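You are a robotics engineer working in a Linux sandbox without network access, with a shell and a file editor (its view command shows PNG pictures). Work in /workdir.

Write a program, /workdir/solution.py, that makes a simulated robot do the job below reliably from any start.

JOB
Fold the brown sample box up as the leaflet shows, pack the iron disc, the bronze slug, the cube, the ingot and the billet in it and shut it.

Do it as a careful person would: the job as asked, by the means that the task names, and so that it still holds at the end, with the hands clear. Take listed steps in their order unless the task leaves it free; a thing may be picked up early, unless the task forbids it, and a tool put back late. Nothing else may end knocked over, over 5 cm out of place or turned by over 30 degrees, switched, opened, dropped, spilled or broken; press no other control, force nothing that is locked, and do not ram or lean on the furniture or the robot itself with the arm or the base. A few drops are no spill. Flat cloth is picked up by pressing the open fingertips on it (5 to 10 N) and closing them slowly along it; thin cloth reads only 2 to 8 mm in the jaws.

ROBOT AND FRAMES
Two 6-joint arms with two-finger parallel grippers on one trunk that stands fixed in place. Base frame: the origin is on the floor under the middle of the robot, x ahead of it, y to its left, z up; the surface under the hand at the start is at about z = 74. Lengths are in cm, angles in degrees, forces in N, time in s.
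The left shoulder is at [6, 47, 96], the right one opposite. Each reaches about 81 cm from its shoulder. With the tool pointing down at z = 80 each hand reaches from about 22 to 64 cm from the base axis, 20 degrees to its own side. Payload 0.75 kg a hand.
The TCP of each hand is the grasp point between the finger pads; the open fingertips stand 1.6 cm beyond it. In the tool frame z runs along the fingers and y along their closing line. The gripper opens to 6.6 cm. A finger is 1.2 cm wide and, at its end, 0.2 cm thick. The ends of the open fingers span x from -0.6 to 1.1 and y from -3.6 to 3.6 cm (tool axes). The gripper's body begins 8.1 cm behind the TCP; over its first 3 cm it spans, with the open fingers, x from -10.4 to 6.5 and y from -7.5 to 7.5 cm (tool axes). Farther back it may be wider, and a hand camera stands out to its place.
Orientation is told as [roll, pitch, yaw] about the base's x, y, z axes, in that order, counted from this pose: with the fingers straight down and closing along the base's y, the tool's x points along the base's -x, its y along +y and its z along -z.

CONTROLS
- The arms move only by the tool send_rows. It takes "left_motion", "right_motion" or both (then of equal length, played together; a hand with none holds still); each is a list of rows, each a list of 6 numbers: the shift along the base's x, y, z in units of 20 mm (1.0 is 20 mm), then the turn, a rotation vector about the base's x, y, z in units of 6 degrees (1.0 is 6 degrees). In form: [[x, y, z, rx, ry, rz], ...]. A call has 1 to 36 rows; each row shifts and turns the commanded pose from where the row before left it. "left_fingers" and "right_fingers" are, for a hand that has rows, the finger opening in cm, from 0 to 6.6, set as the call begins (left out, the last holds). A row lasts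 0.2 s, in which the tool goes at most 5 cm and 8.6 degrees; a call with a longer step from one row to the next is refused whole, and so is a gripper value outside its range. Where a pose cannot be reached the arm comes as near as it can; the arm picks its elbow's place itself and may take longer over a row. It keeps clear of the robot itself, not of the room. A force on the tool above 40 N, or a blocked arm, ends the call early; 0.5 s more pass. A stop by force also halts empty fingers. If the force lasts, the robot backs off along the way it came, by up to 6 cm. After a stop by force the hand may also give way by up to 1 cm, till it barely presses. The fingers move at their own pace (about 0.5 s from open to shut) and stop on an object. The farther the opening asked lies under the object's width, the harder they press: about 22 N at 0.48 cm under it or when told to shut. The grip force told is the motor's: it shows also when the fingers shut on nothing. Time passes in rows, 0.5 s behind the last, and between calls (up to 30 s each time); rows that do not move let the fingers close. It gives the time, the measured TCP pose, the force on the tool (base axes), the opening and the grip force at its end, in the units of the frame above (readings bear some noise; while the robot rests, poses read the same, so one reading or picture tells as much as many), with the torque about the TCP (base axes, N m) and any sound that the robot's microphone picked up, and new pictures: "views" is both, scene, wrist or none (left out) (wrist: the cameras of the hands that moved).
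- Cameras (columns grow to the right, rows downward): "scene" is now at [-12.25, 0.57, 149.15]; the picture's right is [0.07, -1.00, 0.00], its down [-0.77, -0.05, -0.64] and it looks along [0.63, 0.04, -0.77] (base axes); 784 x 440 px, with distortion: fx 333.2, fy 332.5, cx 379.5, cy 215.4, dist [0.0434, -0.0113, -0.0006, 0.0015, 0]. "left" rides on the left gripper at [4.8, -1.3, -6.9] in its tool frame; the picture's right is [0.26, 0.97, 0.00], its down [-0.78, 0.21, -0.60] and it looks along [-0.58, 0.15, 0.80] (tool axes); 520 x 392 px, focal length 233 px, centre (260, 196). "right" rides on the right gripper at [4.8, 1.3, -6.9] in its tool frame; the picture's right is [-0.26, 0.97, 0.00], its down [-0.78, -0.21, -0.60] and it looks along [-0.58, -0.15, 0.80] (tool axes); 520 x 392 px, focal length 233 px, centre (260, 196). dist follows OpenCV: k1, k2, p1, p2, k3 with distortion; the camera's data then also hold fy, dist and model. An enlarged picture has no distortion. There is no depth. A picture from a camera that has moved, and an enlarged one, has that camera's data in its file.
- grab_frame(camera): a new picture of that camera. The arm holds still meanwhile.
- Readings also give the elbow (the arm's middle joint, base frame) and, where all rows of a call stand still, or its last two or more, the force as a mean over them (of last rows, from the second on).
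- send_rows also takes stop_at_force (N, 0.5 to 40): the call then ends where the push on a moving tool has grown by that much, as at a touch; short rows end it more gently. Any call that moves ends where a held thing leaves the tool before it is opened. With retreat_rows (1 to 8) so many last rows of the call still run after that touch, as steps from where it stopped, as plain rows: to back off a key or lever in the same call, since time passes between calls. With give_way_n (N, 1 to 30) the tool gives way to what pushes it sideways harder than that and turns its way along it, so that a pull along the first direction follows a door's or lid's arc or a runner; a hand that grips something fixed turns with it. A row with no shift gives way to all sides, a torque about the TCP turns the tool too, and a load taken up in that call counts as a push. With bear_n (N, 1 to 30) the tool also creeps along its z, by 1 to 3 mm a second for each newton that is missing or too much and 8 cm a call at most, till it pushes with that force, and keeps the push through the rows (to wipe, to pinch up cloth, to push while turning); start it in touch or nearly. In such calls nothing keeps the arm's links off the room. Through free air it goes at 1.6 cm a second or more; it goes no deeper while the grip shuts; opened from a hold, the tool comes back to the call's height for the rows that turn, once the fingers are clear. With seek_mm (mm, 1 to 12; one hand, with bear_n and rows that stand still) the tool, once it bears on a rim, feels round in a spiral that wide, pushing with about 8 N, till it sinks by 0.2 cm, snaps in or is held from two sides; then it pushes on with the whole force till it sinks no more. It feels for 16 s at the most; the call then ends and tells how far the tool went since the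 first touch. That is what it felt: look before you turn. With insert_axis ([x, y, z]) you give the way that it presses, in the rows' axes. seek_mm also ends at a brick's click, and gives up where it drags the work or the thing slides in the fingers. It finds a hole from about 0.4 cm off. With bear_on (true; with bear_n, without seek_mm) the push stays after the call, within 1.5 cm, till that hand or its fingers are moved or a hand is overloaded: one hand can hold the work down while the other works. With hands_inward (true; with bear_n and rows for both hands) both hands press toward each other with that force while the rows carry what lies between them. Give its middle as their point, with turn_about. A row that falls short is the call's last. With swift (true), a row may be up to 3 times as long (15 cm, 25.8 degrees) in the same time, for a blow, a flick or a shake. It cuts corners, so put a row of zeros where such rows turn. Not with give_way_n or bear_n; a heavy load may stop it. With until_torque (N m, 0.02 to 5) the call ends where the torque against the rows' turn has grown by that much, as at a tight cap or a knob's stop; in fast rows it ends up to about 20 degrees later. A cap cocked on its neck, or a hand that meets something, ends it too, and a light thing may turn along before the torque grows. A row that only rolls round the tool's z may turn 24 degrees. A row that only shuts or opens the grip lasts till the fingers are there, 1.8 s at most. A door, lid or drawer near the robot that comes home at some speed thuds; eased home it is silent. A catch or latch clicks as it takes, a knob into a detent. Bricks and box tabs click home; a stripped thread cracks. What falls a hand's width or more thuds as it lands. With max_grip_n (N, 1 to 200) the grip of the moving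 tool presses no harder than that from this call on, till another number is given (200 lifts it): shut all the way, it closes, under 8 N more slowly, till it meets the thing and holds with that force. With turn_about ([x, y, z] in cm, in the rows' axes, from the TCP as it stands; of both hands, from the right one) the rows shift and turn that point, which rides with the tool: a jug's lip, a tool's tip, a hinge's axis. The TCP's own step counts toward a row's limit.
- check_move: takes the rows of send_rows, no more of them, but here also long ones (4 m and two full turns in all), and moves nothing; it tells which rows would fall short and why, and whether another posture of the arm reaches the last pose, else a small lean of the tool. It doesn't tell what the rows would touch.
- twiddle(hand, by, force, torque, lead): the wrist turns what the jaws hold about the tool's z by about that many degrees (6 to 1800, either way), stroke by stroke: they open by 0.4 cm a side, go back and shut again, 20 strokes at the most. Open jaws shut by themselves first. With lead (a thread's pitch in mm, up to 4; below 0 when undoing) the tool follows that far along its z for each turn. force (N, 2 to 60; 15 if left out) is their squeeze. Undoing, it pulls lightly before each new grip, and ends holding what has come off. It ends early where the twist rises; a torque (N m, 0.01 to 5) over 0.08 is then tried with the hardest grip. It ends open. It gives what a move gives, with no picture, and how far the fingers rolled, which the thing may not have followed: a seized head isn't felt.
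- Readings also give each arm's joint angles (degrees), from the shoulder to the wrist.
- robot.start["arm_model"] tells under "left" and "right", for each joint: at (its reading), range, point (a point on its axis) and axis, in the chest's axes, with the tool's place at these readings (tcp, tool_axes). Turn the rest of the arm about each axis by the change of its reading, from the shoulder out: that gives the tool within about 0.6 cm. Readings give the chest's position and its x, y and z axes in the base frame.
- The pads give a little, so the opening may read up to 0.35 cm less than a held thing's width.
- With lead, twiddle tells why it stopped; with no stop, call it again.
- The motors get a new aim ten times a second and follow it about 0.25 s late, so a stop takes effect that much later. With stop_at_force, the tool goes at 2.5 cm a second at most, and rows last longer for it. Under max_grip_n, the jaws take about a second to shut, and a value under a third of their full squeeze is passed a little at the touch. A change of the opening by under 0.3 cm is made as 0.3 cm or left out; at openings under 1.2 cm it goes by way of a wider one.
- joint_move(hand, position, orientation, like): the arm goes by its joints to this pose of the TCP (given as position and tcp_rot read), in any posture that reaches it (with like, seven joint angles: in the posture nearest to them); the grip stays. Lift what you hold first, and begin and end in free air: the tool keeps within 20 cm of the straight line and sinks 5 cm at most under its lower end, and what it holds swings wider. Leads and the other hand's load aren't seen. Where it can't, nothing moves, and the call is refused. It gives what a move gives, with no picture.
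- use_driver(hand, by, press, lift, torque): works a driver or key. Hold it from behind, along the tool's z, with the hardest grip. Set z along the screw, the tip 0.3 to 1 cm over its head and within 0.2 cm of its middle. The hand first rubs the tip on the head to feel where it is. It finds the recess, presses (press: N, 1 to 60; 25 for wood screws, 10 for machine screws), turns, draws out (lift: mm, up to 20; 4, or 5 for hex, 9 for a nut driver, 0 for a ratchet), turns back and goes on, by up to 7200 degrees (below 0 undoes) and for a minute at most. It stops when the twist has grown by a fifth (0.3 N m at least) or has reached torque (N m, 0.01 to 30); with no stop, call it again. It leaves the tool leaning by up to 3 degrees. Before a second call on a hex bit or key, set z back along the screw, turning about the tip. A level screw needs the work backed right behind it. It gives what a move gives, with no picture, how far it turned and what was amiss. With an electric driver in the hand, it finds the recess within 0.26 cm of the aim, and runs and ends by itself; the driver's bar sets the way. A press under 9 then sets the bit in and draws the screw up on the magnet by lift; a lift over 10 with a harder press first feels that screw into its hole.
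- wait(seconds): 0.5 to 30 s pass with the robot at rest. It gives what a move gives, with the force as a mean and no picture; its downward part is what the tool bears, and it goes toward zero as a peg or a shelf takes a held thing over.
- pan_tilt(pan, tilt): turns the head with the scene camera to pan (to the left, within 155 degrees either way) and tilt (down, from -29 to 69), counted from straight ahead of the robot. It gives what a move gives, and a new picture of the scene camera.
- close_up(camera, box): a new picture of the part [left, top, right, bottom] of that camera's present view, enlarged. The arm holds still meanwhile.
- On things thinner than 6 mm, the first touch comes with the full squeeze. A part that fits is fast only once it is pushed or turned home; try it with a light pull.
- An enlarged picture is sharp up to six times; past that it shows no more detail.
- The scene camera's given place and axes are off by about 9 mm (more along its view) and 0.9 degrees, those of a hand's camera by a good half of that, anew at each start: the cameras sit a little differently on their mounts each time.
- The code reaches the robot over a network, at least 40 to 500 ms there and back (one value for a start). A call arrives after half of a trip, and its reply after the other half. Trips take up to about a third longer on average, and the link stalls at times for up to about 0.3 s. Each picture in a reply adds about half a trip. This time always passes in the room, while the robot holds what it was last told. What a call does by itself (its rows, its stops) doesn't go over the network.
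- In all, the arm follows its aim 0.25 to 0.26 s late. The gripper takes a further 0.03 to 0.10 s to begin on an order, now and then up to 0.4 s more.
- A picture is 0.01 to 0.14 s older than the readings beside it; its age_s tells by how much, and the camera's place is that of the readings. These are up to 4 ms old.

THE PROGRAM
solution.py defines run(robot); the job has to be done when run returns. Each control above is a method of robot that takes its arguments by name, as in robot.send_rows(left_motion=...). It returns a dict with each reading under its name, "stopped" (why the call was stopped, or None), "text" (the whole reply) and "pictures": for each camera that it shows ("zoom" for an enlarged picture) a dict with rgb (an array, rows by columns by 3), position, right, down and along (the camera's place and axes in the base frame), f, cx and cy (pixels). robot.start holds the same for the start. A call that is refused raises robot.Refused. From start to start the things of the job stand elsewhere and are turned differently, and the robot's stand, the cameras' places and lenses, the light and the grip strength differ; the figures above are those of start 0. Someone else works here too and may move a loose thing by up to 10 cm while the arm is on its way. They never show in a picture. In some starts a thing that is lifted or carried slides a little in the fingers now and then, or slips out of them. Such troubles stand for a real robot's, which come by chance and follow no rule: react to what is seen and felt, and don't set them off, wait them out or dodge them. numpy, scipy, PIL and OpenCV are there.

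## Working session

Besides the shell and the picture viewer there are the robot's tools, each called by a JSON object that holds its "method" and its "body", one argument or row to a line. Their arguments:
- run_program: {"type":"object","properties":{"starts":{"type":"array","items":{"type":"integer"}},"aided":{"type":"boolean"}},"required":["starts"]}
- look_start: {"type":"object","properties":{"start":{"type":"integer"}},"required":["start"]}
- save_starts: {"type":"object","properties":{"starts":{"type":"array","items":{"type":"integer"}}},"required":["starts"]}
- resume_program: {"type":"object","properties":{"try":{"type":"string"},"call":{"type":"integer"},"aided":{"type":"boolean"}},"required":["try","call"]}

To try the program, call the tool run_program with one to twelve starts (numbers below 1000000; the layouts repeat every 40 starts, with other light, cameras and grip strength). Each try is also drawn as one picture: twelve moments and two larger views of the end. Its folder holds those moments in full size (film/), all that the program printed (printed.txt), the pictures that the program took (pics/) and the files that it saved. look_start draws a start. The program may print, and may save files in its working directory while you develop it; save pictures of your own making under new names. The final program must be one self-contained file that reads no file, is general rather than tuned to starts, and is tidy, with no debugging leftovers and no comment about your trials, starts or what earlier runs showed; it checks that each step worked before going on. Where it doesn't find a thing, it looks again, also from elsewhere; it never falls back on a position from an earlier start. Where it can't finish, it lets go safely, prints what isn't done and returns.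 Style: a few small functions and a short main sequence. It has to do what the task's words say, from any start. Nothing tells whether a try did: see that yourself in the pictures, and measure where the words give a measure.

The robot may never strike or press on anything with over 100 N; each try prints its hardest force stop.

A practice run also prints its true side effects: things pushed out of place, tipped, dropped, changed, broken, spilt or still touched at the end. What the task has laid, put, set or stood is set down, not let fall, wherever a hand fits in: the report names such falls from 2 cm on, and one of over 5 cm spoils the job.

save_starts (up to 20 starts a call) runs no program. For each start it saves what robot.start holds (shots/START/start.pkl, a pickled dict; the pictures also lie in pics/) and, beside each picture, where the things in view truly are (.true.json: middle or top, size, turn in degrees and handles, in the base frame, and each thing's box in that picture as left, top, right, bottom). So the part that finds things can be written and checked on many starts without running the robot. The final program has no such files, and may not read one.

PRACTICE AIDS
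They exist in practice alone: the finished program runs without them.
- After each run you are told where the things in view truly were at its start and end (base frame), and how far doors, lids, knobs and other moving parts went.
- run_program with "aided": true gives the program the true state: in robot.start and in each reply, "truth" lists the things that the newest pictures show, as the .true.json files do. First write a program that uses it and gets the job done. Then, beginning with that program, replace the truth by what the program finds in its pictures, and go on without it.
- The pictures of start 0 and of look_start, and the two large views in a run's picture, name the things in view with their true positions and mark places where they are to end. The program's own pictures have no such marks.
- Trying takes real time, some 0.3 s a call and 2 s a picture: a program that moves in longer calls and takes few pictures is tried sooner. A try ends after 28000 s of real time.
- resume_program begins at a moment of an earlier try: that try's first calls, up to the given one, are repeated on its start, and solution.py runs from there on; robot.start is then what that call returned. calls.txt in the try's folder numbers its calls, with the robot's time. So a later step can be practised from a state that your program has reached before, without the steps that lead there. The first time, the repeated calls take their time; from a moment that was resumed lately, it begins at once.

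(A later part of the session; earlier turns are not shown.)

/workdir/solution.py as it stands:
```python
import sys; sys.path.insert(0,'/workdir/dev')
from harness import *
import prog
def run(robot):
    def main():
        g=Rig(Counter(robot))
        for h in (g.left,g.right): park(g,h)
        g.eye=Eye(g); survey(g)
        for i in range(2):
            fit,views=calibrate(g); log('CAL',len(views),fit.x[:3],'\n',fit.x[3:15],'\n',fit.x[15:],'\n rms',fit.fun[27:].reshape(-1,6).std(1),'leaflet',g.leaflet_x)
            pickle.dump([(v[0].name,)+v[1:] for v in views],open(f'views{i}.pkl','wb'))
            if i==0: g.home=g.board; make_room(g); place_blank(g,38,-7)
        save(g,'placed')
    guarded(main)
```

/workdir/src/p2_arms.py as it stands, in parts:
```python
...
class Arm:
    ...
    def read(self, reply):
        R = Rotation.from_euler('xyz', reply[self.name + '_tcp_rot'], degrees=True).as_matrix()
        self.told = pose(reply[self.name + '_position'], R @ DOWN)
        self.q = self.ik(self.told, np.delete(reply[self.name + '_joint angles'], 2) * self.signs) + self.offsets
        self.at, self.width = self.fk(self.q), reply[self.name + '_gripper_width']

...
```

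```bash
cd /workdir; cat src/p3_vision.py src/p4_calibrate.py
```

```text
# ---------------------------------------------------------------- pictures

BOARD = np.array([(-8, -12), (8, -12), (8, 12), (-8, 12)])


class Picture:
    def __init__(self, data, camera=None):
        self.rgb = cv2.GaussianBlur(data['rgb'].astype(np.float32), (0, 0), .8) + 4
        self.f, self.centre = data['f'], np.array([data['cx'], data['cy']])
        turned = Rotation.from_matrix(np.column_stack([data['right'], data['down'], data['along']]))
        self.camera = pose(data['position'], turned.as_matrix()) if camera is None else camera

    def project(self, points, camera=None):
        local = apply(inv(self.camera if camera is None else camera), points)
        return self.centre + self.f * local[..., :2] / np.maximum(local[..., 2:], 1e-3)

    def pixels_per_cm(self, point):
        return self.f / ((point - self.camera[:3, 3]) @ self.camera[:3, 2])

    def mask(self, outlines):
        mask = np.zeros(self.rgb.shape[:2], np.uint8)
        for uv in outlines:
            cv2.fillConvexPoly(mask, cv2.convexHull(np.int32(np.clip(uv, -1e4, 1e4) * 16)), 1, shift=4)
        return mask

    def cover(self, evidence, outlines):
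        mask = self.mask(outlines)
        return cv2.mean(evidence, mask)[0] * cv2.countNonZero(mask)


def sample(image, uv):
    return cv2.remap(image, np.float32(uv), None, cv2.INTER_LINEAR)


def ground(xs, ys, z):
    return np.stack(np.meshgrid(xs, ys, [z], indexing='ij'), -1)[:, :, 0]


def tint(rgb):
    return np.log(rgb[..., ::2] / rgb[..., 1:2])


class Eye:
    """The scene camera, with the colours that this light gives to the deck, the table and the card."""

    def __init__(self, g):
        self.g = g
        self.whole = Picture(g.call('pan_tilt', pan=0, tilt=52)['pictures']['scene'])
        pic = self.overview()
        colours = lambda *area: sample(pic.rgb, pic.project(ground(*area))).reshape(-1, 3)
        self.grey = np.median(tint(colours(np.arange(9, 16), np.arange(-20, 20), DECK_TOP)), 0)
        work = colours(np.arange(29, 56, .5), np.arange(-55, 36, .5), TABLE)
        hue = tint(work) - self.grey
        green = hue[:, 0] < np.percentile(hue[:, 0], 15) / 2
        self.light = np.median(work[green, 1])
        pale = ~green & (work[:, 1] > self.light)
        self.unmix = inv([np.median(hue[pale], 0), np.median(hue[green], 0)])

    def photo(self, points, margin=0):
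        """A close-up that shows these points, with a margin in cm."""
        uv, pad = self.whole.project(points), margin * self.whole.pixels_per_cm(points.mean(0))
        box = np.clip([uv.min(0) - pad, uv.max(0) + pad], 0, self.whole.rgb.shape[1::-1])
        reply = self.g.call('close_up', camera='scene', box=box.astype(int).ravel().tolist())
        return Picture(reply['pictures']['zoom'], self.whole.camera)

    def overview(self):
        return self.photo(ground([14, 80], [-64, 48], TABLE).reshape(-1, 3))

    def warmth(self, pic):
        """+1 where the picture is brown like the card or the board, -1 on the table, 0 on the arms and the rest."""
        card, table = np.float32((tint(pic.rgb) - self.grey) @ self.unmix).transpose(2, 0, 1)
        coloured = np.clip((np.maximum(card, 0) + np.maximum(table, 0) - .45) * 4, 0, 1)
        lit = np.clip(pic.rgb[..., 1] / self.light * 10 - 2.5, 0, 1)
        return np.float32(np.clip(1.5 * (card - table), -1, 1) * coloured * lit)

    def over_table(self, pic):
        """1 where the table lies behind the picture's pixels, 0 before the leaflet and other clutter."""
        first, mask = self.table
        zoom = pic.f / first.f
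        return cv2.warpAffine(mask, np.c_[zoom * np.eye(2), pic.centre - zoom * first.centre], pic.rgb.shape[1::-1])


def maximise(score, mean, spread, rounds=20, size=24):
    """Evolution strategy; score takes one column for each candidate."""
    covariance = np.diag(np.square(spread, dtype=float))
    for _ in range(rounds):
        steps = rng.multivariate_normal(np.zeros(len(mean)), covariance, size // 2)
        steps = np.vstack([steps, -steps])
        best = steps[np.argsort(-score((mean + steps).T))[:size // 4]]
        mean, covariance = mean + best.mean(0), .4 * covariance + .6 * best.T @ best / len(best)
    return mean


def search(pic, evidence, outlines, xs, ys, z, yaws):
    """The x, y and yaw at which a flat shape, and a rim of background round it, best fit the evidence."""
    view, step = sample(evidence, pic.project(ground(xs, ys, z))), xs[1] - xs[0]
    half = int(max(np.linalg.norm(outline, axis=1).max() for outline in outlines) / step) + 4
    best = -np.inf,
    for yaw in yaws:
        shape = np.zeros((2 * half + 1,) * 2, np.float32)
        for outline in outlines:
            corners = (outline @ rot(Z, yaw)[:2, :2].T / step + half)[:, ::-1]
            cv2.fillConvexPoly(shape, np.int32(corners * 16), 1, shift=4)
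        scores = cv2.filter2D(view, -1, 2 * shape - cv2.dilate(shape, np.ones((7, 7))), borderType=cv2.BORDER_CONSTANT)
        i, j = np.unravel_index(scores.argmax(), scores.shape)
        best = max(best, (scores[i, j] / shape.sum(), xs[i], ys[j], yaw))
    return best[0], np.array(best[1:])


def fit_solid(pic, evidence, solid, z, guess, spread):
    def score(poses):
        return np.array([pic.cover(evidence, [uv]) for uv in pic.project(apply(flat(*poses, z), solid))])
    return maximise(score, guess, spread)


def kernel(size):
    return cv2.getStructuringElement(cv2.MORPH_ELLIPSE, (int(size) // 2 * 2 + 1,) * 2)


def shade(g, pic, pale):
    """Evidence for the flat blank, which is paler than the table, or for the board, which is darker."""
    warmth = g.eye.warmth(pic)
    return np.where((pic.rgb[..., 1] > g.eye.light) == pale, warmth, -np.abs(warmth))


def find(g, pale, outlines, z, turns):
    """Search the whole table for a flat thing."""
    pic = g.eye.overview()
    fit, where = search(pic, shade(g, pic, pale), outlines, np.arange(15, 74, .7), np.arange(-68, 50, .7), z, turns)
    if fit < .3:
        raise Trouble('the ' + ('blank' if pale else 'board') + ' is not to be seen')
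    return pic, where


def see_board(g):
    _, guess = find(g, False, [BOARD], TABLE + 1, range(0, 180, 5))
    solid = prism(BOARD, 1)
    pic = g.eye.photo(apply(flat(*guess), solid), 3)
    g.board = flat(*fit_solid(pic, shade(g, pic, False), solid, TABLE, guess, (.5, .5, 3)))
    return g.board


def survey(g):
    """Find the board, the flat blank, the free table top and the leaflet's nearest edge."""
    see_board(g)
    pic, guess = find(g, True, [np.array(outline) for _, outline in PARTS], TABLE, range(0, 360, 4))
    g.box = dict(zip(('x', 'y', 'yaw'), guess), **dict.fromkeys(HINGES, 0))
    things = pic.mask([pic.project(apply(floor(g), solid)) for _, solid in SOLIDS] + [board_outline(g, pic)])
    free = cv2.dilate(things, kernel(9)) | (g.eye.warmth(pic) < -.2)
    free = np.float32(cv2.erode(cv2.morphologyEx(free, cv2.MORPH_CLOSE, kernel(9)), kernel(3)))
    g.eye.table = pic, free
    xs = np.arange(50, 75, .5)
    blocked = (sample(free, pic.project(ground(xs, np.arange(-45, 5), TABLE))) < .5).sum(1) > 1
    g.leaflet_x = xs[blocked].min(initial=75)
    look(g)


def floor(g):
    return flat(g.box['x'], g.box['y'], g.box['yaw'])


def board_outline(g, pic):
    return pic.project(apply(g.board, prism(BOARD * 1.04, 2.5)))


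class BoxView:
    """A close-up of the box, and how well a pose and a set of fold angles explain it."""

    def __init__(self, g, pic):
        self.pic, self.scale = pic, pic.pixels_per_cm(floor(g)[:3, 3])
        warmth = g.eye.warmth(pic)
        self.outline = warmth * g.eye.over_table(pic) * (1 - pic.mask([board_outline(g, pic)]))
        closed = cv2.morphologyEx(pic.rgb[..., 0], cv2.MORPH_CLOSE, kernel(.55 * self.scale))
        on_card = cv2.morphologyEx(np.maximum(warmth, 0), cv2.MORPH_CLOSE, kernel(.55 * self.scale))
        dashes = (np.minimum(1 - pic.rgb[..., 0] / closed, .5) - .06) * cv2.dilate(on_card, kernel(.2 * self.scale))
        self.dashes = cv2.GaussianBlur(dashes, (0, 0), .07 * self.scale)

    def outlines(self, F):
        return zip(*[self.pic.project(apply(F[name], solid)) for name, solid in SOLIDS])

    def cut_faces(self, F):
        """Where the cut edges are, and how squarely each is seen, if at all."""
        points, normals, owners = CUTS
        T, eye = np.stack([F[name] for name in PANELS], 1), self.pic.camera[:3, 3]
        owner = T[:, owners]
        P = (owner[..., :3, :3] @ points[..., None])[..., 0] + owner[..., :3, 3]
        seen = np.maximum((owner[..., :3, :3] @ normals[..., None])[..., 0] @ unit(eye - P[0].mean(0)), 0)
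        for i, back in enumerate(inv(T).swapaxes(0, 1)):
            start = apply(back, P)
            ray = apply(back, [eye]) - start
            t = (CARD / 2 - start[..., 2:]) / ray[..., 2:]
            seen[(t[..., 0] > .003) & (panel_at(start + t * ray) == i)] = 0
        return self.pic.project(P), seen

    def score(self, box):
        F = frames(dict(zip(box, np.broadcast_arrays(*box.values()))))
        uv, seen = self.cut_faces(F)
        area = np.array([self.pic.cover(self.outline, outlines) for outlines in self.outlines(F)]) / self.scale ** 2
        return area + 1.5 * (sample(self.dashes, uv) * seen).sum(1)

    def refine(self, box, spreads, **effort):
        best = maximise(lambda values: self.score({**box, **dict(zip(spreads, values))}),
                        np.array([box[k] for k in spreads]), list(spreads.values()), **effort)
        return {**box, **dict(zip(spreads, best))}

    def fit(self, box, ranges, spread):
        box = self.refine(box, dict(x=spread, y=spread, yaw=2.5 * spread), rounds=8 if ranges else 18)
        for name in 2 * list(ranges):
            angles = np.arange(*ranges[name], 2.0)
            box[name] = angles[self.score({**box, name: angles}).argmax()]
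        return self.refine(box, dict(x=.15, y=.15, yaw=.4, **dict.fromkeys(ranges, 2)), rounds=16) if ranges else box

    def misfit(self, box):
        """Square cm of table inside the box's outline and of card outside it."""
        F = {name: T[None] for name, T in frames(box).items()}
        wrong = self.outline * (1 - 2 * np.float32(self.pic.mask(next(self.outlines(F))))) > .5
        return cv2.erode(np.uint8(wrong), kernel(.25 * self.scale)).sum() / self.scale ** 2


def look(g, ranges={}):
    """Measure where the box is, and the named folds within their ranges; search wider if it has been moved."""
    for margin, spread in ((4, .7), (14, 5)):
        view = BoxView(g, g.eye.photo(box_points(g.box), margin))
        box = view.fit(g.box, ranges, spread)
        if view.misfit(box) < 8:
            break
        g.box = box
    g.box = box
    return floor(g)


# The top's length and width, the height, whether round, the top's colour (two tints, brightness), the place in the box.
Sample = namedtuple('Sample', 'length width height round colour place')
SAMPLES = {'iron disc': Sample(3.8, 3.8, 1.8, True, (-.02, -.03, .08), (-3.4, 2.9)),
           'bronze slug': Sample(3.2, 3.2, 1.8, True, (.18, -.88, .1), (3.6, 2.9)),
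           'cube': Sample(2.2, 2.2, 2.1, False, (.12, -.18, -.7), (0, -2.7)),
           'ingot': Sample(4.5, 2.35, 1.8, False, (.02, -.1, .25), (-4.6, -2.7)),
           'billet': Sample(4.2, 1.8, 1.8, False, (.62, -.6, -.38), (4.4, -2.7))}


def top_rim(name, inset=0):
    """Points round the top of a sample whose length lies along x, and the way the rim faces at each."""
    kind = SAMPLES[name]
    half = np.array([kind.length, kind.width]) / 2 - inset
    if kind.round:
        rim = [(a, half[0], 0) for a in range(0, 360, 3)]
    else:
        rim = [(90 * i, half[i % 2], t) for i in range(4) for t in np.arange(.15 - half[1 - i % 2], half[1 - i % 2] - .1, .1)]
    return np.array([rot(Z, a) @ (d, t, kind.height) for a, d, t in rim]), np.array(rim)[:, 0]


def mean_round(image, points, yaw, weights=1):
    """At each pixel of a view with 10 pixels to the cm, the weighted mean over the points turned by yaw."""
    ring = np.zeros((61, 61), np.float32)
    np.add.at(ring, tuple(np.int32((points @ rot(Z, yaw).T)[:, :2].T * 10 + 30.5)), weights)
    return cv2.filter2D(np.float32(image), -1, ring / len(points))


def match_sample(g, pic, name, xs, ys):
    """The best fit of a sample's top, by its edges and its colour: how good it is, where, and how turned."""
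    kind = SAMPLES[name]
    uv = pic.project(ground(xs, ys, TABLE + 1 + kind.height))
    view = cv2.GaussianBlur(sample(pic.rgb, uv), (0, 0), .6) + 1
    detail = np.log(view) - cv2.GaussianBlur(np.log(view), (0, 0), 4)
    slope = cv2.Sobel(detail, -1, 0, 1) + 1j * cv2.Sobel(detail, -1, 1, 0)
    edges = (slope ** 2).sum(2) / ((abs(slope) ** 2).sum(2) + .3)
    miss = (np.dstack([tint(view) - g.eye.grey, np.log(view[..., 1] / g.eye.light)]) - kind.colour)
    miss /= (.14, .18, .3) + np.abs(kind.colour) * (.2, .1, .1)
    alike = np.exp(-.5 * (miss ** 2).sum(2)) * sample(g.eye.over_table(pic), uv)
    (rim, facing), (inner, _) = top_rim(name), top_rim(name, .3)
    best = -np.inf,
    for yaw in [0] if kind.round else range(0, 90 if kind.length == kind.width else 180, 5):
        way = np.exp(2j * np.radians(facing + yaw))
        fits = mean_round(edges.real, rim, yaw, way.real) + mean_round(edges.imag, rim, yaw, way.imag)
        fits *= mean_round(alike, inner, yaw)
        i, j = np.unravel_index(fits.argmax(), fits.shape)
        best = max(best, (fits[i, j], xs[i], ys[j], yaw))
    return best


def within(T, point, half):
    return (abs(apply(inv(T), point)[:2]) < half).all()


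def see_sample(g, name):
    """The pose of a sample's foot.  Looks where it was last, then over the board, then farther round."""
    board, box = apply(g.board, prism(BOARD, 1)), apply(floor(g), prism(BOARD * (1.1, .7), 3))
    areas = [(board, 2), (box, 2), (board, 13), (box, 13)]
    if name in g.samples:
        areas.insert(0, (apply(g.samples[name], top_rim(name)[0]), 4))
    for points, margin in areas:
        pic = g.eye.photo(points, margin + 2)
        xs, ys = (np.arange(v.min() - margin, v.max() + margin, .1) for v in points.T[:2])
        fit, x, y, yaw = match_sample(g, pic, name, xs, ys)
        if fit > .45:
            top = np.array([x, y, TABLE + 1 + SAMPLES[name].height])
            ray = (top - pic.camera[:3, 3]) / (pic.camera[2, 3] - top[2])
            drop = 0 if within(g.board, top, BOARD[2]) else 1 - CARD * within(floor(g), top + ray, (9, 8))
            g.samples[name] = flat(*(top + drop * ray)[:2], yaw, TABLE + 1 - drop)
            return g.samples[name]
    raise Trouble(f'the {name} is not to be seen')


# ---------------------------------------------------------------- calibration on the flat blank

def rim_pixels(pic, camera):
    """The blank's rim as a camera (posed in the box's frame) sees it: points, pixels and outward directions."""
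    points, normals = RIM[0] + Z * CARD / 2, RIM[1]
    uv = pic.project(points, camera)
    along = pic.project(points + .05 * np.cross(Z, normals), camera) - uv
    inside = (apply(inv(camera), points)[:, 2] > 5) & (uv > 4).all(1) & (uv < np.array(pic.rgb.shape[1::-1]) - 5).all(1)
    out = along[inside, ::-1] * (-1, 1)
    return points[inside], uv[inside], out / np.linalg.norm(out, axis=1, keepdims=True)


def fit_rim(pic, camera, reaches):
    """Move the camera till the rim lies on the picture's edges; gives the hits, the camera and its covariance."""
    dark = np.uint8(pic.rgb.max(2) < .3 * np.percentile(pic.rgb[..., 1], 90))
    hidden = np.float32(cv2.dilate(cv2.morphologyEx(dark, cv2.MORPH_OPEN, kernel(7)), kernel(9)))
    for reach in reaches:
        points, uv, out = rim_pixels(pic, camera)
        if len(points) < 40:
            return 0, camera, None
        offsets = np.arange(-reach, reach + .1, .5)
        lines = uv[:, None] + offsets[:, None] * out[:, None]
        red = sample(pic.rgb[..., 0], lines)
        drop = np.maximum(red[:, :-2] - red[:, 2:], 0) * (sample(hidden, lines)[:, 1:-1] < .1)
        peak = np.maximum(drop - .6 * drop.max(1, keepdims=True), 0) * (abs(np.arange(drop.shape[1]) - drop.argmax(1)[:, None]) < 4)
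        edge = uv + out * (peak @ offsets[1:-1] / (peak.sum(1) + 1e-9) - .3)[:, None]
        found = drop.max(1) > 6

        def errors(v):
            return np.r_[((pic.project(points, camera @ motion(v)) - edge) * out).sum(1)[found], .1 * v]
        fit = least_squares(errors, np.zeros(6), loss='soft_l1' if reach > 8 else 'cauchy', f_scale=reach / 6, max_nfev=12)
        camera = camera @ motion(fit.x)
    return (abs(fit.fun) < .7).sum(), camera, inv(fit.jac.T @ fit.jac + 1e-3 * np.eye(6))


def viewpoints(g, h, n):
    """Postures, as unlike each other as can be, from which the hand's camera sees much of the blank."""
    pic = Picture(g.robot.start['pictures'][h.name])
    mount, Q = inv(Arm(h.name, g.robot.start).told) @ pic.camera, []
    for _ in range(4000):
        x, y, z, toward, tilt, closing = rng.uniform([32, -12, 86, 0, 0, 0], [50, 35, 100, 360, 45, 360])
        T = pose([x, y * h.side, z], lean(toward, tilt, closing))
        points, uv, _ = rim_pixels(pic, inv(floor(g)) @ T @ mount)
        clear = (uv[:, 1] < 110) | (abs(uv[:, 0] - 260) < 70)
        if (1 / np.linalg.norm(apply(floor(g), points[clear]) - T[:3, 3], axis=1)).sum() > 6.5:
            margin, q = g.margin(h, [T], 6.6)
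            Q += [q] * (margin > 12 and q[4] > 0)
        if len(Q) == 60:
            break
    chosen = [h.q]
    for _ in range(n if Q else 0):
        chosen.append(max(Q, key=lambda q: np.linalg.norm((q - np.array(chosen)) * (1, 2, 1, 1, 1, .4), axis=1).min()))
    return sorted(chosen[1:], key=lambda q: q[5])


def hand_views(g, h, n):
    """Joint readings, each with the true pose of the hand's camera as the blank shows it."""
    views, B = [], floor(g)
    g.grip(h, 6.6, rows=1)
    for q in viewpoints(g, h, n):
        g.travel(h, q)
        pic = Picture(g.call('grab_frame', camera=h.name)['pictures'][h.name])
        guess = inv(B) @ h.at @ inv(h.told) @ pic.camera
        tries = [fit_rim(pic, guess @ motion([0, 0, 0, *turn, 0]), (24, 12, 6, 3, 3))
                 for turn in ((0, 0), (4, 0), (-4, 0), (0, 4), (0, -4))]
        hits, camera, covariance = max(tries, key=lambda t: t[0])
        if hits > 80:
            views.append((h, h.q - h.offsets, inv(h.told) @ pic.camera, B @ camera, covariance))
    park(g, h)
    return views if (apart(B, look(g)) < (.2, .5)).all() else []


def calibrate(g):
    """Find the errors of the scene camera's pose, of the joints' zeros and of the hand cameras' mounts."""
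    B = floor(g)
    pic = g.eye.photo(box_points(g.box), 3)
    g.eye.whole.camera = B @ fit_rim(pic, inv(B) @ pic.camera, (10, 5, 3, 3))[1]
    arms, views = (g.right, g.left), []
    for h in 3 * arms:
        if sum(view[0] is h for view in views) < 6:
            views += hand_views(g, h, 7)

    def errors(v):
        found = [v / np.r_[2, 2, 2, 2 * ([2.5] * 6 + [.4] * 3 + [.5] * 3)]]
        for h, q, mount, camera, covariance in views:
            offsets, slip = v[3:].reshape(2, 2, 6)[arms.index(h)]
            miss = between(np.eye(4), inv(flat(*v[:3], 0) @ camera) @ h.fk(q + offsets) @ mount @ motion(slip))
            found.append(np.linalg.solve(np.linalg.cholesky(covariance + np.diag([.05] * 3 + [.1] * 3) ** 2), miss))
        return np.concatenate(found)
    fit = least_squares(errors, np.zeros(27), loss='soft_l1', f_scale=2)
    for h, offsets in zip(arms, fit.x[3:].reshape(2, 12)[:, :6]):
        h.offsets, h.q, h.q_aim = offsets, h.q + offsets - h.offsets, h.q_aim + offsets - h.offsets
        h.at, h.aim = h.fk(h.q), h.fk(h.q_aim)
    g.eye.whole.camera = flat(*fit.x[:3], 0) @ g.eye.whole.camera
    survey(g)
    return fit, views


def park(g, h):
    g.approach(h, lambda _: [pose([26, 44 * h.side, 106], axes(-Z, Y))], [None])
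```

```bash
cd /workdir; cat src/p5_moves.py src/p6_fold.py src/p7_main.py
```

```text
# ---------------------------------------------------------------- moving things about on the table

FREE = np.zeros(3)


def ensure(g, what, done, act, tries=4):
    """Do a step till the camera shows that it has worked."""
    for _ in range(tries):
        if done():
            return
        try:
            act()
        except Trouble as trouble:
            print(f'{what}: {trouble}')
            let_go(g)
            look(g, g.changing)
    if not done():
        raise Unfinished(what)


def let_go(g):
    """Open the hands and back them out the way their fingers point."""
    for h in (g.right, g.left):
        for _ in range(2):
            try:
                g.move(h, (h.aim, FREE))
                g.grip(h, min(6.6, h.width + 1.5), max_grip_n=200)
                if h.at[2, 3] < TABLE + 12 or h.at[2, 2] > -.6:
                    g.move(h, shift(h.aim, Z - 4 * h.aim[:3, 2]), step=1)
                    lift(g, h, 6)
                g.jump(h, h.q_aim)
                park(g, h)
                break
            except Trouble as trouble:
                print(f'letting go: {trouble}')


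def reach(g, h, path, options, width=5, where=look):
    """Approach for a path(B, option) laid out on a thing at B; gives that path's B, as seen from there, and option."""
    B = where(g)
    for _ in range(3):
        option = g.approach(h, lambda o: path(B, o), options, width)
        before, B = B, where(g)
        if (apart(before, B) < (1, 5)).all():
            return B, option
    raise Trouble('it keeps being moved')


def lift(g, h, height=9):
    h.holding = None
    g.move(h, (h.aim, FREE), shift(h.aim, Z), step=.5)
    g.move(h, shift(h.aim, (height - 1) * Z))


def land(g, h, T, width, force):
    g.move(h, shift(T, Z), width=width)
    g.move(h, T, (T, -force * Z), step=.4)


def drag(g, h, A, B, force, friction=.32):
    """Slide what lies under the pressing fingertips from A to B."""
    spot = inv(A) @ h.aim
    push = friction * (force + 5) * unit((B @ spot - A @ spot)[:3, 3]) - force * Z
    n = count(A @ spot, B @ spot, 1, 4)
    g.move(h, (h.aim, push), *[blend(A, B, (i + 1) / n) @ spot for i in range(n)])
    g.move(h, (pose(np.r_[h.at[:2, 3], h.aim[2, 3]], h.at[:3, :3]), -force * Z))


def slide(g, h, where, goal, spots, force, friction):
    """Press on a flat thing at the best of the spots, slide it to the goal and lift the hand."""
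    def path(A, spot):
        return [shift(A @ spot, 8 * Z)] + [blend(A, goal, t) @ spot for t in np.linspace(0, 1, 6)]
    A, spot = reach(g, h, path, spots, 6, where)
    land(g, h, A @ spot, 6, force)
    drag(g, h, A, goal, force, friction)
    lift(g, h)
    park(g, h)
    where(g)


def slide_board(g, goal, names):
    """Slide the board with the fingertips between the samples that lie on it."""
    rims = [apply(inv(g.board) @ see_sample(g, name), top_rim(name)[0]) for name in names]
    toward = inv(g.board)[:3, :3] @ (g.left.shoulder - g.board[:3, 3])
    toward, spots = np.degrees(np.arctan2(toward[1], toward[0])), []
    for x, y, swing, tilt in np.mgrid[-3:4:1, -5:6:1, -60:61:15, 0:31:15].reshape(4, -1).T:
        R = lean(toward + swing, tilt, toward + swing + 90)
        fingers = [(x, y, 1) + R @ (0, k * 3.5, -2) for k in (1, -1)]
        gap = min([np.linalg.norm(rim - f, axis=1).min() for rim in rims for f in fingers], default=9)
        inner = min([np.linalg.norm(rim.mean(0) - f) for rim in rims for f in fingers], default=9)
        if gap > 1.7 and inner > 2.5:
            spots.append((tilt, min(gap, 2.6) - .25 * np.hypot(x, y) - .005 * abs(swing), (x, y, 1), R))
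    best = [s for tilt in (0, 15, 30) for s in sorted((s for s in spots if s[0] == tilt), key=lambda s: -s[1])[:4]]
    options = [tip(p, R @ rot(Z, roll)) for _, _, p, R in best for roll in (0, 180)]
    slide(g, g.left, same_board, goal, options, 22, .5)


def same_board(g):
    """The board's pose, of its two alike the one nearer to the last."""
    before, now = g.board, see_board(g)
    g.board = now if apart(before, now)[1] < 90 else now @ flat(0, 0, 180, 0)
    return g.board


def make_room(g):
    """Both hands have to reach the box, so the board goes to the left for the time being."""
    def edge():
        return apply(g.board, prism(BOARD, 1))[:, 1].min()

    def act():
        slide_board(g, shift(g.board, (np.clip(g.board[0, 3], 41, 44) - g.board[0, 3], 17.5 - edge(), 0)), SAMPLES)
    ensure(g, 'slide the board aside', lambda: edge() > 16.3 and 38 < g.board[0, 3] < 48, act)


def place_blank(g, x, y):
    """Bring the blank before the robot, lid to the right.  A large turn is made on the spot, clear of the leaflet."""
    spots = [tip((u, v, CARD), axes(-Z, k * d)) for v in (10.4, 3) for d in (Y, X) for u in (7, -7, 0) for k in (1, -1)]

    def act():
        goal, off = flat(x, y, 180), wrap(180 - g.box['yaw'])
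        if abs(off) > 60:
            middle = np.array([min(g.leaflet_x - 27, 42), -22, TABLE])
            turn = np.clip(off, -60, 60) * (np.linalg.norm(apply(floor(g), 7 * Y) - middle) < 3)
            goal = flat(*middle[:2], g.box['yaw'] + turn) @ pose(-7 * Y)
        slide(g, g.right, look, goal, spots, 12, .32)
    ensure(g, 'lay the blank out', lambda: (apart(floor(g), flat(x, y, 180)) < (2, 4)).all(), act, tries=7)


def hold(g, h, y, *places, width=6, force=20, tilt=25, rolls=(-90, 90)):
    """Press the box down at y on its middle line and slide it to the first of the places that the hand will visit."""
    goals = [flat(*p, 180) for p in places]

    def path(B, o):
        T = tip(apply(B, (0, y, CARD)), lean(o[0] * h.side, tilt, o[0] * h.side + o[1]))
        return [shift(T, 9 * Z), T] + [goal @ inv(B) @ T for goal in goals]
    if h.holding != y:
        release(g, h)
        B, option = reach(g, h, path, [(toward, roll) for toward in (90, 110, 130) for roll in rolls], width)
        land(g, h, path(B, option)[1], width, force)
        h.holding = y
    for _ in range(2):
        if goals and (apart(floor(g), goals[0]) > (.5, 2)).any():
            drag(g, h, floor(g), goals[0], force)
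            look(g)


def release(g, h):
    if h.holding is not None:
        lift(g, h)


# ---------------------------------------------------------------- folding

def crease_side(g, s, x):
    """Pinch the back ear from its edge to the slit beside it and tip it up, which takes the side along."""
    h, name, width = g.right, f'{SIDE[s]} side', 3.97
    g.changing = {name: (0, 100)}
    if abs(g.box['x'] - x) > .6 or abs(wrap(g.box['yaw'] - 180)) > 5 or abs(g.box['y'] + 7) > 3:
        hold(g, g.left, -5, (x, -7), (37, -7), (44, -7))
    release(g, g.left)

    def P(B, k, u, z, roll):
        return B @ tip((s * u, 9.7, z), rot(-s * Y, roll) @ axes(-Z, k * s * X), k * width / 2)

    def path(B, k):
        return [P(B, k, 14, 8, -7), P(B, k, 14, 0, -7), P(B, k, 12.5, 0, 0), B @ bend(name, 45) @ P(np.eye(4), k, 13, 0, 0)]
    B, k = reach(g, h, path, (s, -s))

    def outer_tip():
        return s * apply(inv(B) @ h.at @ inv(tip(FREE, np.eye(3), k * h.width / 2)), FREE)[0]
    g.move(h, P(B, k, 14, 2.5, -7), width=5)
    g.move(h, P(B, k, 14, 1.5, -7), width=width)
    g.move(h, P(B, k, 14, -.2, -8), P(B, k, 12.6, -.2, -8), step=.35)
    u = outer_tip()
    g.move(h, (P(B, k, u - .3, -.1, 1), -8 * Z), step=.3)
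    g.move(h, *[h.aim] * 3, (P(B, k, u, -.1, .5), -5 * Z), width=0)
    if h.width < 3.5:
        raise Trouble('the ear is not between the fingers')
    B = shift(B, s * (outer_tip() - 13.38) * B[:3, 0])
    pinch = inv(B) @ pose(np.r_[h.at[:2, 3], h.aim[2, 3]], h.aim[:3, :3])
    g.move(h, *[B @ bend(name, a) @ pinch for a in np.linspace(3, 45, 14)])
    g.wait(1)
    g.move(h, *[(B @ bend(name, a) @ pinch, FREE) for a in np.linspace(41, 23, 5)])
    g.grip(h, 4.6, rows=1)
    g.move(h, shift(h.aim, -3 * h.aim[:3, 2]), step=.7)
    lift(g, h, 5)
    look(g, g.changing)


def raise_side(g, s, x):
    """Get a finger pad under the creased side and sweep it far enough over that it springs back to upright."""
    h = g.right
    g.changing = {f'{SIDE[s]} side': (0, 100)}
    hold(g, g.left, -5, (x, -7), (37, -7), (44.5, -7))
    way = [(5.3, .4), (4, .45), (3.4, 1.7), (2.3, 2.8), (.1, 3.5), (-1.8, 3.1), (-2.7, 2.3)]

    def P(B, k, u, z):
        return B @ tip((s * (9.15 + u), 4.5, z), rot(X, -14) @ rot(Y, 5 * (s > 0)) @ axes(-Z, k * s * X), k * 3.3)
    B, k = reach(g, h, lambda B, k: [P(B, k, *w) for w in [(5.3, 9)] + way], (1, -1))
    g.move(h, P(B, k, 5.3, 1.5), width=6.6)
    g.move(h, *[P(B, k, *w) for w in way], (P(B, k, -3.1, 1.7), B[:3, :3] @ (-3 * s, 0, -3)), step=.5)
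    g.wait(5)
    g.move(h, *[(P(B, k, *w), FREE) for w in way[:-4:-1]], P(B, k, 2, 3.5), step=.5)
    lift(g, h, 7)
    look(g, g.changing)


def fold_ear(g, h, s, end, top):
    """Swing an ear of an upright side inward with the closed fingertips."""
    side, name = f'{SIDE[s]} side', f"{SIDE[s]} {'front' if end < 0 else 'back'} ear"
    g.changing = {name: (-10, 115), side: (66, 98)}

    def P(B, o, a):
        point = (s * (9.15 + np.interp(a, [0, 90], [1.9, 2.4])), end * 12.02, -.5)
        return tip(apply(B @ bend(side, 84) @ bend(name, a), point), lean(o[0] * h.side, 30, o[1]))
    angles = np.linspace(max(g.box[name], 0) - 35, top, 20)
    B, o = reach(g, h, lambda B, o: [shift(P(B, o, angles[0]), 6 * Z)] + [P(B, o, a) for a in angles[::2]],
                 [(toward, closing) for toward in (105, 90, 75) for closing in (90, -90)], 0)
    g.move(h, P(B, o, angles[0]), width=0, step=1.5)
    g.move(h, *[P(B, o, a) for a in angles])
    g.wait(4)
    g.move(h, *[P(B, o, a) for a in np.linspace(top, 55, 8)], shift(P(B, o, 55), 7 * Z), step=1.5)
    park(g, h)
    look(g, g.changing)


def front_ear(g, s, x):
    release(g, g.left)
    hold(g, g.right, 4, (x, -7), (37, -7), (42, -7))
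    fold_ear(g, g.left, s, -1, 132)


def back_ear(g, s):
    hold(g, g.left, -1, (40, 5))
    fold_ear(g, g.right, s, 1, 155)


def crease_wall(g, h, end, place):
    """One hand pins the flat wall; the other takes the box by its near side and rocks it up about the wall's fold."""
    name = 'front wall' if end < 0 else 'back wall'
    g.changing = {name: (0, 50), 'right side': (66, 98)}
    hold(g, h, -4 * end, place)
    release(g, h)
    hold(g, h.other, 10.3 * end, width=0, force=18, tilt=32, rolls=(0, 180))

    def P(B, k, a, z=1.8):
        return B @ tip(apply(bend(name, -a), (9.15, -2.5 * end, z)), rot(X, (28 - a) * end) @ axes(-Z, k * X))
    B, k = reach(g, h, lambda B, k: [P(B, k, 0, 9)] + [P(B, k, a) for a in np.linspace(0, 45, 5)], (1, -1))
    g.move(h, P(B, k, 0, 5.5), width=5.6)
    g.move(h, P(B, k, 0), step=1)
    g.grip(h, 0, rows=4)
    g.move(h, *[P(B, k, a) for a in np.linspace(0, 45, 12)])
    g.wait(4)
    g.move(h, *[P(B, k, a) for a in np.linspace(45, 20, 5)])
    lift(g, h.other)
    g.move(h, *[P(B, k, a) for a in np.linspace(20, 0, 5)])
    g.grip(h, 5.6, rows=2)
    lift(g, h, 8)
    park(g, h.other)
    look(g, g.changing)


def brace(g):
    """The right hand holds the floor down with one finger and the near side upright with the other."""
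    h = g.right

    def P(B, k, z):
        return B @ tip((8.6, 5, z), rot(X, -28) @ axes(-Z, k * X))
    if h.holding != 'brace':
        B, k = reach(g, h, lambda B, k: [P(B, k, 9), P(B, k, CARD)], (1, -1))
        g.move(h, P(B, k, 6), width=6.6)
        land(g, h, P(B, k, CARD), 6.6, 18)
        g.move(h, *[shift(h.aim, -1.2 * B[:3, 0])] * 4, width=0, max_grip_n=7, step=.3)
        h.holding = 'brace'


def roll_over(g):
    """Lift the front wall, roll its end over the ears, and squeeze and press it till the tabs click into the slots."""
    h = g.left
    g.changing = {'front wall': (0, 98), 'wall top': (0, 98), 'inner wall': (0, 110)}
    brace(g)
    up = [(10.6, 1.4, 30), (9, 1.5, 30), (7.9, 3.6, 30), (6, 5.8, 30), (3.2, 7.2, 25), (2.2, 7.3, 20)]
    over = [(0, 7.8, 18), (-1.6, 7.3, 15), (-2.6, 6.3, 12), (-3, 4.8, 8), (-2.9, 3.4, 5), (-2.8, 2.2, 3), (-2.8, 1.4, 0)]

    def P(B, k, u, z, tilt, width=0):
        return B @ tip((0, -8.16 - u, z), rot(X, tilt) @ axes(-Z, -k * Y), -k * width / 2)
    B, k = reach(g, h, lambda B, k: [P(B, k, *w) for w in [(10.6, 8, 30)] + up + [(-2.8, 1.2, 0, 5), (-1.8, 4, 35)]], (1, -1))
    g.move(h, P(B, k, 10.6, 3, 30), width=0)
    g.move(h, *[P(B, k, *w) for w in up], step=.7)
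    g.move(h, *[(P(B, k, *w, 5), -3 * Z * (w[1] < 7)) for w in over], width=5, step=.5)
    g.move(h, (P(B, k, -.5, 1.4, 0), FREE))
    g.grip(h, 2.8, rows=2)
    g.move(h, P(B, k, -1.1, 1.2, 0), (P(B, k, -1.1, .2, 0), -5 * Z), step=.4)
    g.move(h, (P(B, k, -1.1, .3, 0), FREE))
    g.grip(h, 0, rows=5)
    for u, z, force in ((-.9, .3, 5), (-.6, .4, 10), (-.4, .4, 14), (-.3, .4, 18)):
        if h.width > 1.1:
            g.move(h, *[(P(B, k, u, z, 0), -force * B[:3, 1])] * 3, step=.3)
    g.move(h, (h.aim, FREE))
    g.grip(h, 5, rows=2)
    lift(g, h)
    g.move(h, P(B, k, -1.8, 7, 35), width=0)
    g.move(h, P(B, k, -1.8, 4, 35), step=.4)
    for force in (5, 10, 15, 20):
        g.move(h, *[(P(B, k, -1.8, 3.8, 35), -force * Z)] * 3)
    lift(g, h)
    g.grip(g.right, 6.6, rows=2, max_grip_n=200)
    lift(g, g.right)
    park(g, h)
    g.box.update(dict.fromkeys(('front wall', 'wall top', 'inner wall', 'left front ear', 'right front ear'), 89))
    look(g, {**g.changing, 'left side': (66, 98), 'right side': (66, 98)})


LID = {'back wall': (0, 96), 'lid': (-14, 100)}


def lid_slope(g):
    """The angle at which the lid's far end is seen from the back wall's fold."""
    return g.box['back wall'] + .77 * g.box['lid']


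def raise_lid(g):
    """Take the lid by its flap and swing it up; it sinks back to where its wings and flap can be reached."""
    h, g.changing = g.right, LID
    hold(g, g.left, 2, (38, 5), (42.5, 5))
    start = lid_slope(g)

    def P(B, k, a, y=28.5, pitch=0):
        return B @ bend('back wall', a) @ tip((0, y, CARD / 2), rot(X, pitch) @ axes(-Y, k * Z))
    B, k = reach(g, h, lambda B, k: [shift(P(B, k, start, 33, 15), 5 * Z), P(B, k, start, 33, 15),
                                     P(B, k, start, 28.5, 15), P(B, k, 45), P(B, k, 92)], (1, -1))
    g.move(h, P(B, k, start, 33, 15), width=5)
    g.move(h, P(B, k, start, 29, 15), P(B, k, start + 10, 28.5, 5), P(B, k, start + 15), step=1)
    g.grip(h, 0)
    g.move(h, *[P(B, k, a) for a in np.linspace(start + 15, 92, 14)])
    g.wait(4)
    g.move(h, *[P(B, k, a) for a in np.linspace(90, 55, 8)])
    g.grip(h, 4)
    g.move(h, P(B, k, 55, 34))
    g.box['back wall'] = 35
    look(g, LID)


def see_lid(g):
    look(g, {name: (g.box[name] - 16, g.box[name] + 17) for name in LID})
    return frames(g.box)['lid']


def crease_wing(g, s):
    """Clamp a wing of the raised lid and roll it inward."""
    h, name = g.right, f'{SIDE[s]} wing'
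    g.changing = {**LID, name: (0, 120)}
    hold(g, g.left, 2, (42.5, 5))
    start = g.box[name]

    def P(F, k, a, y=23.2):
        return F @ bend(name, a) @ tip((s * 11, y, CARD / 2), rot(Z, -s * 10) @ axes(-Y, k * Z))
    F, k = reach(g, h, lambda F, k: [P(F, k, start, 31)] + [P(F, k, a) for a in np.linspace(start, 105, 6)], (1, -1), where=see_lid)
    g.move(h, P(F, k, start, 29), width=4)
    g.move(h, P(F, k, start), step=1)
    g.grip(h, 0)
    g.move(h, *[P(F, k, a) for a in np.linspace(start, 105, 16)])
    g.wait(1)
    g.move(h, *[P(F, k, a) for a in np.linspace(105, 55, 8)])
    g.grip(h, 2)
    g.move(h, P(F, k, 55, 32))
    look(g, g.changing)


def hem_wing(g, s):
    """Slide the half open jaws over a creased wing and squeeze it flat on the lid; it springs back to square."""
    h, width = g.right, 2.6
    g.changing = {**LID, f'{SIDE[s]} wing': (0, 120)}
    hold(g, g.left, 2, (42.5, 5))
    way = [(3, 25, 23, -1), (1.5, 25, 23, -1), (0, 25, 23, -.8), (-1.1, 15), (-1.8, 5), (-1.9, 0)]

    def P(F, k, u, roll, y=23, z=-.5):
        return F @ tip((s * (8.8 + u), y, z), rot(Y, s * roll) @ axes(-Y, k * Z), -k * width / 2)
    F, k = reach(g, h, lambda F, k: [P(F, k, *w) for w in [(3, 25, 31)] + way], (1, -1), where=see_lid)
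    g.move(h, P(F, k, 3, 25, 29, -1), width=width)
    g.move(h, *[P(F, k, *w) for w in way], step=.7)
    g.grip(h, 0)
    g.wait(4)
    g.grip(h, 6.6)
    g.move(h, P(F, k, -1.9, 0, 34))
    look(g, g.changing)


def crease_flap(g, top=105):
    """Bend the flap part of the way only: its spring against the front wall is what keeps the lid shut."""
    h = g.right
    g.changing = {**LID, 'flap': (0, 110)}
    hold(g, g.left, -3, (42.5, 5), (37, 7))
    start = g.box['flap']

    def P(F, k, a, y=28.4):
        give = bend('back wall', -12 * min(a - start, 90) / 90)
        return F @ give @ bend('flap', a) @ tip((0, y, CARD / 2), axes(-Y, k * Z))
    F, k = reach(g, h, lambda F, k: [P(F, k, start, 34)] + [P(F, k, a) for a in np.linspace(start, top, 6)], (1, -1), where=see_lid)
    g.move(h, P(F, k, start, 33), width=3)
    g.move(h, P(F, k, start), step=1)
    g.grip(h, 0)
    g.move(h, *[P(F, k, a) for a in np.linspace(start, top, 16)])
    g.wait(1)
    g.move(h, *[P(F, k, a) for a in np.linspace(top, 58, 8)])
    g.grip(h, 2)
    g.move(h, P(F, k, 58, 34))
    park(g, h)
    look(g, g.changing)


def fold(g):
    def step(what, name, least, act, *arguments):
        ensure(g, what, lambda: g.box[name] >= least, lambda: act(g, *arguments))
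    for s, x in ((-1, 38), (1, 44.2)):
        step(f'crease the {SIDE[s]} side', f'{SIDE[s]} side', 11, crease_side, s, x)
        step(f'raise the {SIDE[s]} side', f'{SIDE[s]} side', 76, raise_side, s, min(x, 44))
    for s, x in ((-1, 37), (1, 42)):
        step(f'fold the {SIDE[s]} front ear in', f'{SIDE[s]} front ear', 62, front_ear, s, x)
    step('crease the front wall', 'front wall', 10, crease_wall, g.right, -1, (42, -7))
    step('roll the front wall over', 'wall top', 76, roll_over)
    for s in (-1, 1):
        step(f'fold the {SIDE[s]} back ear in', f'{SIDE[s]} back ear', 85, back_ear, s)
    step('crease the back wall', 'back wall', 10, crease_wall, g.left, 1, (40, 5))
    step('raise the back wall', 'back wall', 27, raise_lid)
    for s in (1, -1):
        step(f'crease the {SIDE[s]} wing', f'{SIDE[s]} wing', 40, crease_wing, s)
        step(f'fold the {SIDE[s]} wing', f'{SIDE[s]} wing', 89, hem_wing, s)
    step('fold the flap', 'flap', 42, crease_flap)


# ---------------------------------------------------------------- packing and shutting

def packed(g, name):
    return np.linalg.norm(apply(inv(floor(g)), g.samples[name][:3, 3])[:2] - SAMPLES[name].place) < .9


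def pack_sample(g, name):
    h, kind = g.left, SAMPLES[name]
    B = look(g)

    def path(S, o):
        take, put = S @ tip(.4 * Z, axes(-Z, rot(Z, o[0]) @ Y)), B @ tip((*kind.place, CARD + .35), axes(-Z, o[1] * X))
        over = [shift(T, (TABLE + 7.6 - T[2, 3]) * Z) for T in (take, put)]
        return [shift(take, 9 * Z), take, over[0], blend(*over, .5), over[1], put]
    turns = range(0, 360, 90 if kind.length == kind.width else 180)
    S, option = reach(g, h, path, [(turn, k) for turn in turns for k in (1, -1)], where=lambda g: see_sample(g, name))
    B = look(g)
    _, take, *over, put = path(S, option)
    g.move(h, shift(take, 3.5 * Z), width=min(6.6, kind.width + 2.4))
    g.move(h, take, step=1)
    g.grip(h, 0)
    if h.width < kind.width - .6:
        raise Trouble('it is not in the fingers')
    held = h.width
    g.move(h, shift(take, 1.5 * Z), *over, shift(put, 1.4 * Z), step=3)
    g.move(h, put, step=.4)
    g.grip(h, held + .9)
    lift(g, h, 12)
    park(g, h)
    look(g)
    see_sample(g, name)


def pack(g):
    hold(g, g.left, -3, (37, 7))
    release(g, g.left)
    g.changing = {}
    for name in SAMPLES:
        ensure(g, f'pack the {name}', lambda: packed(g, name), lambda: pack_sample(g, name), tries=5)


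def shove(g, y):
    """Push the box to the right by its front wall, to where the right hand can swing the lid over."""
    h = g.left

    def path(B, k):
        P = tip((0, -8.6, 1.5), rot(X, 35) @ axes(-Z, k * X))
        return [B @ shift(P, (0, -1.9, 7.5)), B @ shift(P, -1.9 * Y), flat(37.5, y, 180) @ P]
    B, k = reach(g, h, path, (1, -1))
    over, *way = path(B, k)
    g.move(h, shift(over, -4 * Z), width=6.6)
    g.move(h, *way, step=1)
    g.move(h, shift(h.aim, 2 * Y))
    lift(g, h)
    park(g, h)
    look(g, LID)


def shut_lid(g):
    """One finger pushes the lid over from behind while the other tucks the flap in past the front wall."""
    h, width, pitch, inset = g.right, 6, 63, -6.1
    g.changing = {**LID, 'flap': (30, 110)}
    see_lid(g)
    start = lid_slope(g)

    def P(B, k, a, u, b, z=-.05):
        lid = B @ bend('back wall', min(a, 90)) @ bend('lid', max(a - 90, 0))
        return lid @ tip((0, 27.9 + u, z), rot(X, -b) @ axes(-Y, k * Z), -k * width / 2)
    way = [(start, 2, 8, -1.5), (start, -2.2, 8, -1.5)]
    way += [(a, -2.2, b) for a, b in np.linspace((start, 8), (100, pitch + 3), 16)]
    way += [(102, -3.2, pitch + 3), (104, -4.4, pitch + 2)] + [(a, inset, pitch) for a in np.linspace(106, 170, 18)]
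    home = [(173, inset, pitch + 6), (176, inset, pitch + 16), (180, inset, 96)]
    B, k = reach(g, h, lambda B, k: [P(B, k, *w) for w in [(start, 9, 8, -1.5)] + way[::2] + home], (1, -1))
    g.move(h, *[P(B, k, *w) for w in way], width=width, step=1.5)
    g.move(h, *[P(B, k, *w) for w in home], step=.7)
    g.move(h, (h.aim, -6 * Z))
    g.wait(4)
    lift(g, h, 6)
    g.box.update({'back wall': 88, 'lid': 92, 'flap': 85, 'left wing': 92, 'right wing': 92})
    park(g, h)
    look(g, LID)


def shut(g):
    ensure(g, 'push the box aside', lambda: g.box['y'] < -15, lambda: shove(g, -18))
    ensure(g, 'shut the lid', lambda: g.box['back wall'] + g.box['lid'] > 175, lambda: shut_lid(g))


def put_board_back(g, home):
    g.changing = {}
    left = [name for name in SAMPLES if within(g.board, g.samples[name][:3, 3], BOARD[2])]
    ensure(g, 'put the board back', lambda: (apart(g.board, home) < (2, 12)).all(), lambda: slide_board(g, home, left))


def run(robot):
    g = Rig(robot)
    try:
        for h in (g.left, g.right):
            park(g, h)
        g.eye = Eye(g)
        survey(g)
        calibrate(g)
        home = g.board
        make_room(g)
        place_blank(g, 38, -7)
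        fold(g)
        pack(g)
        shut(g)
        put_board_back(g, home)
    except (Unfinished, Trouble) as problem:
        let_go(g)
        print(f'Not done: {problem}, and the steps after it.')
```

```bash
cd /workdir; cat dev/harness.py build.py
```

```text
"""dev wrapper: logs vision against truth, saves looks and checkpoints"""
import sys,pickle,time,builtins,traceback,os; sys.path.insert(0,'/workdir/dev')
import prog
from prog import *
np.set_printoptions(precision=2,suppress=True,linewidth=200)
S=dict(n=0,tr={},g=None,stop=None,t0=time.time(),looks=0,seen={},steps=0,notes=[],skip=0)
F=open('log.txt','w')
def log(*a): builtins.print(f"#{S['n']}",*a,file=F,flush=True)
def note(*a): log('PRINT',*a); S['notes'].append(f"#{S['n']} "+' '.join(map(str,a))[:110])
prog.print=note
short=lambda n:''.join(w[0] for w in n.split())
class Counter:
    def __init__(s,robot): s.robot=robot; s.start=robot.start; s.Refused=robot.Refused; s.take(robot.start)
    def take(s,r):
        S['fresh']=set()
        for t in r.get('truth',[]):
            n=t['name'].replace('brown sample box','').replace('lid wing','wing').replace('lid flap','flap').strip() or 'box'; S['tr'][n]=t; S['fresh'].add(n)
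    def __getattr__(s,k):
        def call(**a):
            r=getattr(s.robot,k)(**a); S['n']+=1
            if 'truth' in r and r.get('pictures'): s.take(r)
            if 'heard' in r['text']: log('HEARD',r['text'].split('heard')[1][:40].split('\n')[0])
            if r.get('stopped'): log('STOP',k,r['stopped'][:160])
            if 'short' in r['text']: log('SHORT',[l[:160] for l in r['text'].split('\n') if 'short' in l])
            if k in('send_rows','joint_move') and S['g'] is not None:
                h=a.get('hand') or ('left' if 'left_motion' in a else 'right'); S['last']=h
            return r
        return call
_call=Rig.call
def call(g,control,h=None,**a):
    S['g']=g; r=_call(g,control,h,**a)
    if h is not None: log('   ',control[:4],h.name[0],sys._getframe(2).f_code.co_name,'e',(h.at-h.aim)[:3,3].round(1),'F',np.round(r[h.name+'_ft_force']),'w',h.width,'at',h.at[:3,3].round(1))
    return r
Rig.call=call
_margin=Rig.approach
def approach(g,h,path,options,width=5):
    M=[]; m0=g.margin
    def margin(*a): M.append(m0(*a)); return M[-1]
    g.margin=margin
    try: return _margin(g,h,path,options,width)
    finally:
        del g.margin
        if len(M)>1: log('  margins',h.name[0],np.clip([m[0] for m in M],-99,99).round()[:12],h.q.round())
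Rig.approach=approach
_fit=BoxView.fit
def fit(v,box,ranges,spread):
    t=time.time(); b=_fit(v,box,ranges,spread); T=S['tr']; S['looks']+=1; o=''
    if 'box' in S['fresh']: o+='d'+str(np.array([b['x']-T['box']['centre'][0],b['y']-T['box']['centre'][1],wrap(b['yaw']-T['box']['yaw'])]))+(' TILT %s'%T['box']['tilt'])*(T['box']['tilt']>0)
    for n in HINGES:
        if n in S['fresh'] and (n in ranges or abs(b[n]-T[n]['now'])>5 and abs(T[n]['now']-S['seen'].get(n,0))>2): o+=' %s %.0f/%.0f%s'%(short(n),b[n],T[n]['now'],'!'*(abs(b[n]-T[n]['now'])>6)); S['seen'][n]=T[n]['now']
        elif n in ranges: o+=' %s %.0f/?'%(short(n),b[n])
    log('look %.1f %.1f %.1f'%(b['x'],b['y'],b['yaw']),o,'mis %.1f'%v.misfit(b),'%.1fs'%(time.time()-t))
    g=S['g']; os.makedirs('looks',exist_ok=True)
    if ranges or v.misfit(b)>4: pickle.dump(dict(pic={k:x for k,x in g.reply['pictures']['zoom'].items()},camera=v.pic.camera,before=box,ranges=ranges,after=b,board=g.board,truth={n:T[n] for n in S['fresh']}),open('looks/%04d.pkl'%S['n'],'wb'))
    return b
BoxView.fit=fit
_see=prog.see_sample
def see_sample(g,name):
    P=_see(g,name); t=S['tr'].get(name); log('sample',name,P[:3,3],(P[:2,3]-t['centre'][:2]) if name in S['fresh'] else '?'); return P
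prog.see_sample=see_sample
_board=prog.see_board
def see_board(g):
    P=_board(g); t=S['tr'].get('round robin board'); log('board',P[:2,3],round(np.degrees(np.arctan2(P[1,0],P[0,0]))),(P[:2,3]-t['centre'][:2]) if 'round robin board' in S['fresh'] else '?'); return P
prog.see_board=see_board
class Stop(Exception): pass
def save(g,name):
    d={k:v for k,v in g.__dict__.items() if k not in('robot','reply')}; e=g.eye.g; g.eye.g=None
    os.makedirs('ck',exist_ok=True); pickle.dump((d,{k:S[k] for k in('n','steps')}),open(f'ck/{name}.pkl','wb')); g.eye.g=e
_ensure=prog.ensure
def ensure(g,what,done,act,*a,**k):
    if S['skip']:
        if what!=S['skip']: return
        S['skip']=0
    if what==S['stop']: save(g,what); log('STEP',what); raise Stop
    log('STEP',what,'t=%.0f'%g.reply['time_s']); save(g,what); n=[0]
    def act2():
        n[0]+=1
        if n[0]>1: S['notes'].append(f"#{S['n']} retry {what}"); log('RETRY',what)
        if n[0]>S.get('tries',9): raise Stop
        act()
    _ensure(g,what,done,act2,*a,**k)
prog.ensure=ensure
def load(robot,folder,what):
    d,s=pickle.load(open(f'/workdir/runs/{folder}/ck/{what}.pkl','rb')); S.update(s); g=Rig.__new__(Rig); g.__dict__.update(d); g.robot=Counter(robot); g.reply=robot.start; g.eye.g=g; S['g']=g
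    return g
def guarded(f):
    try: f()
    except Stop: note('stopped')
    except (Unfinished,Trouble) as e: note('FAILED',repr(e))
    except Exception: note('CRASH'); builtins.print(traceback.format_exc()[-900:])
    builtins.print('; '.join(S['notes'])[:900],'| real %.0fs'%(time.time()-S['t0']))
import glob,sys
src=''.join(open(f).read() for f in sorted(glob.glob('/workdir/src/p*.py')))
open('/workdir/dev/prog.py','w').write(src)
if 'final' in sys.argv: open('/workdir/solution.py','w').write(src)
print(src.count('\n'),'lines')
```

```bash
cd /workdir; python3 - <<'E'
s=open('src/p4_calibrate.py').read()
s=s.replace("""            Q += [q] * (margin > 12 and q[4] > 0)
""","""            if margin > 12 and q[4] > 0:
                Q.append(q)
""")
open('src/p4_calibrate.py','w').write(s)
E
python3 build.py; ls runs | tail -3
```

```text
1321 lines
087_start8
088_start6
088_start8
```

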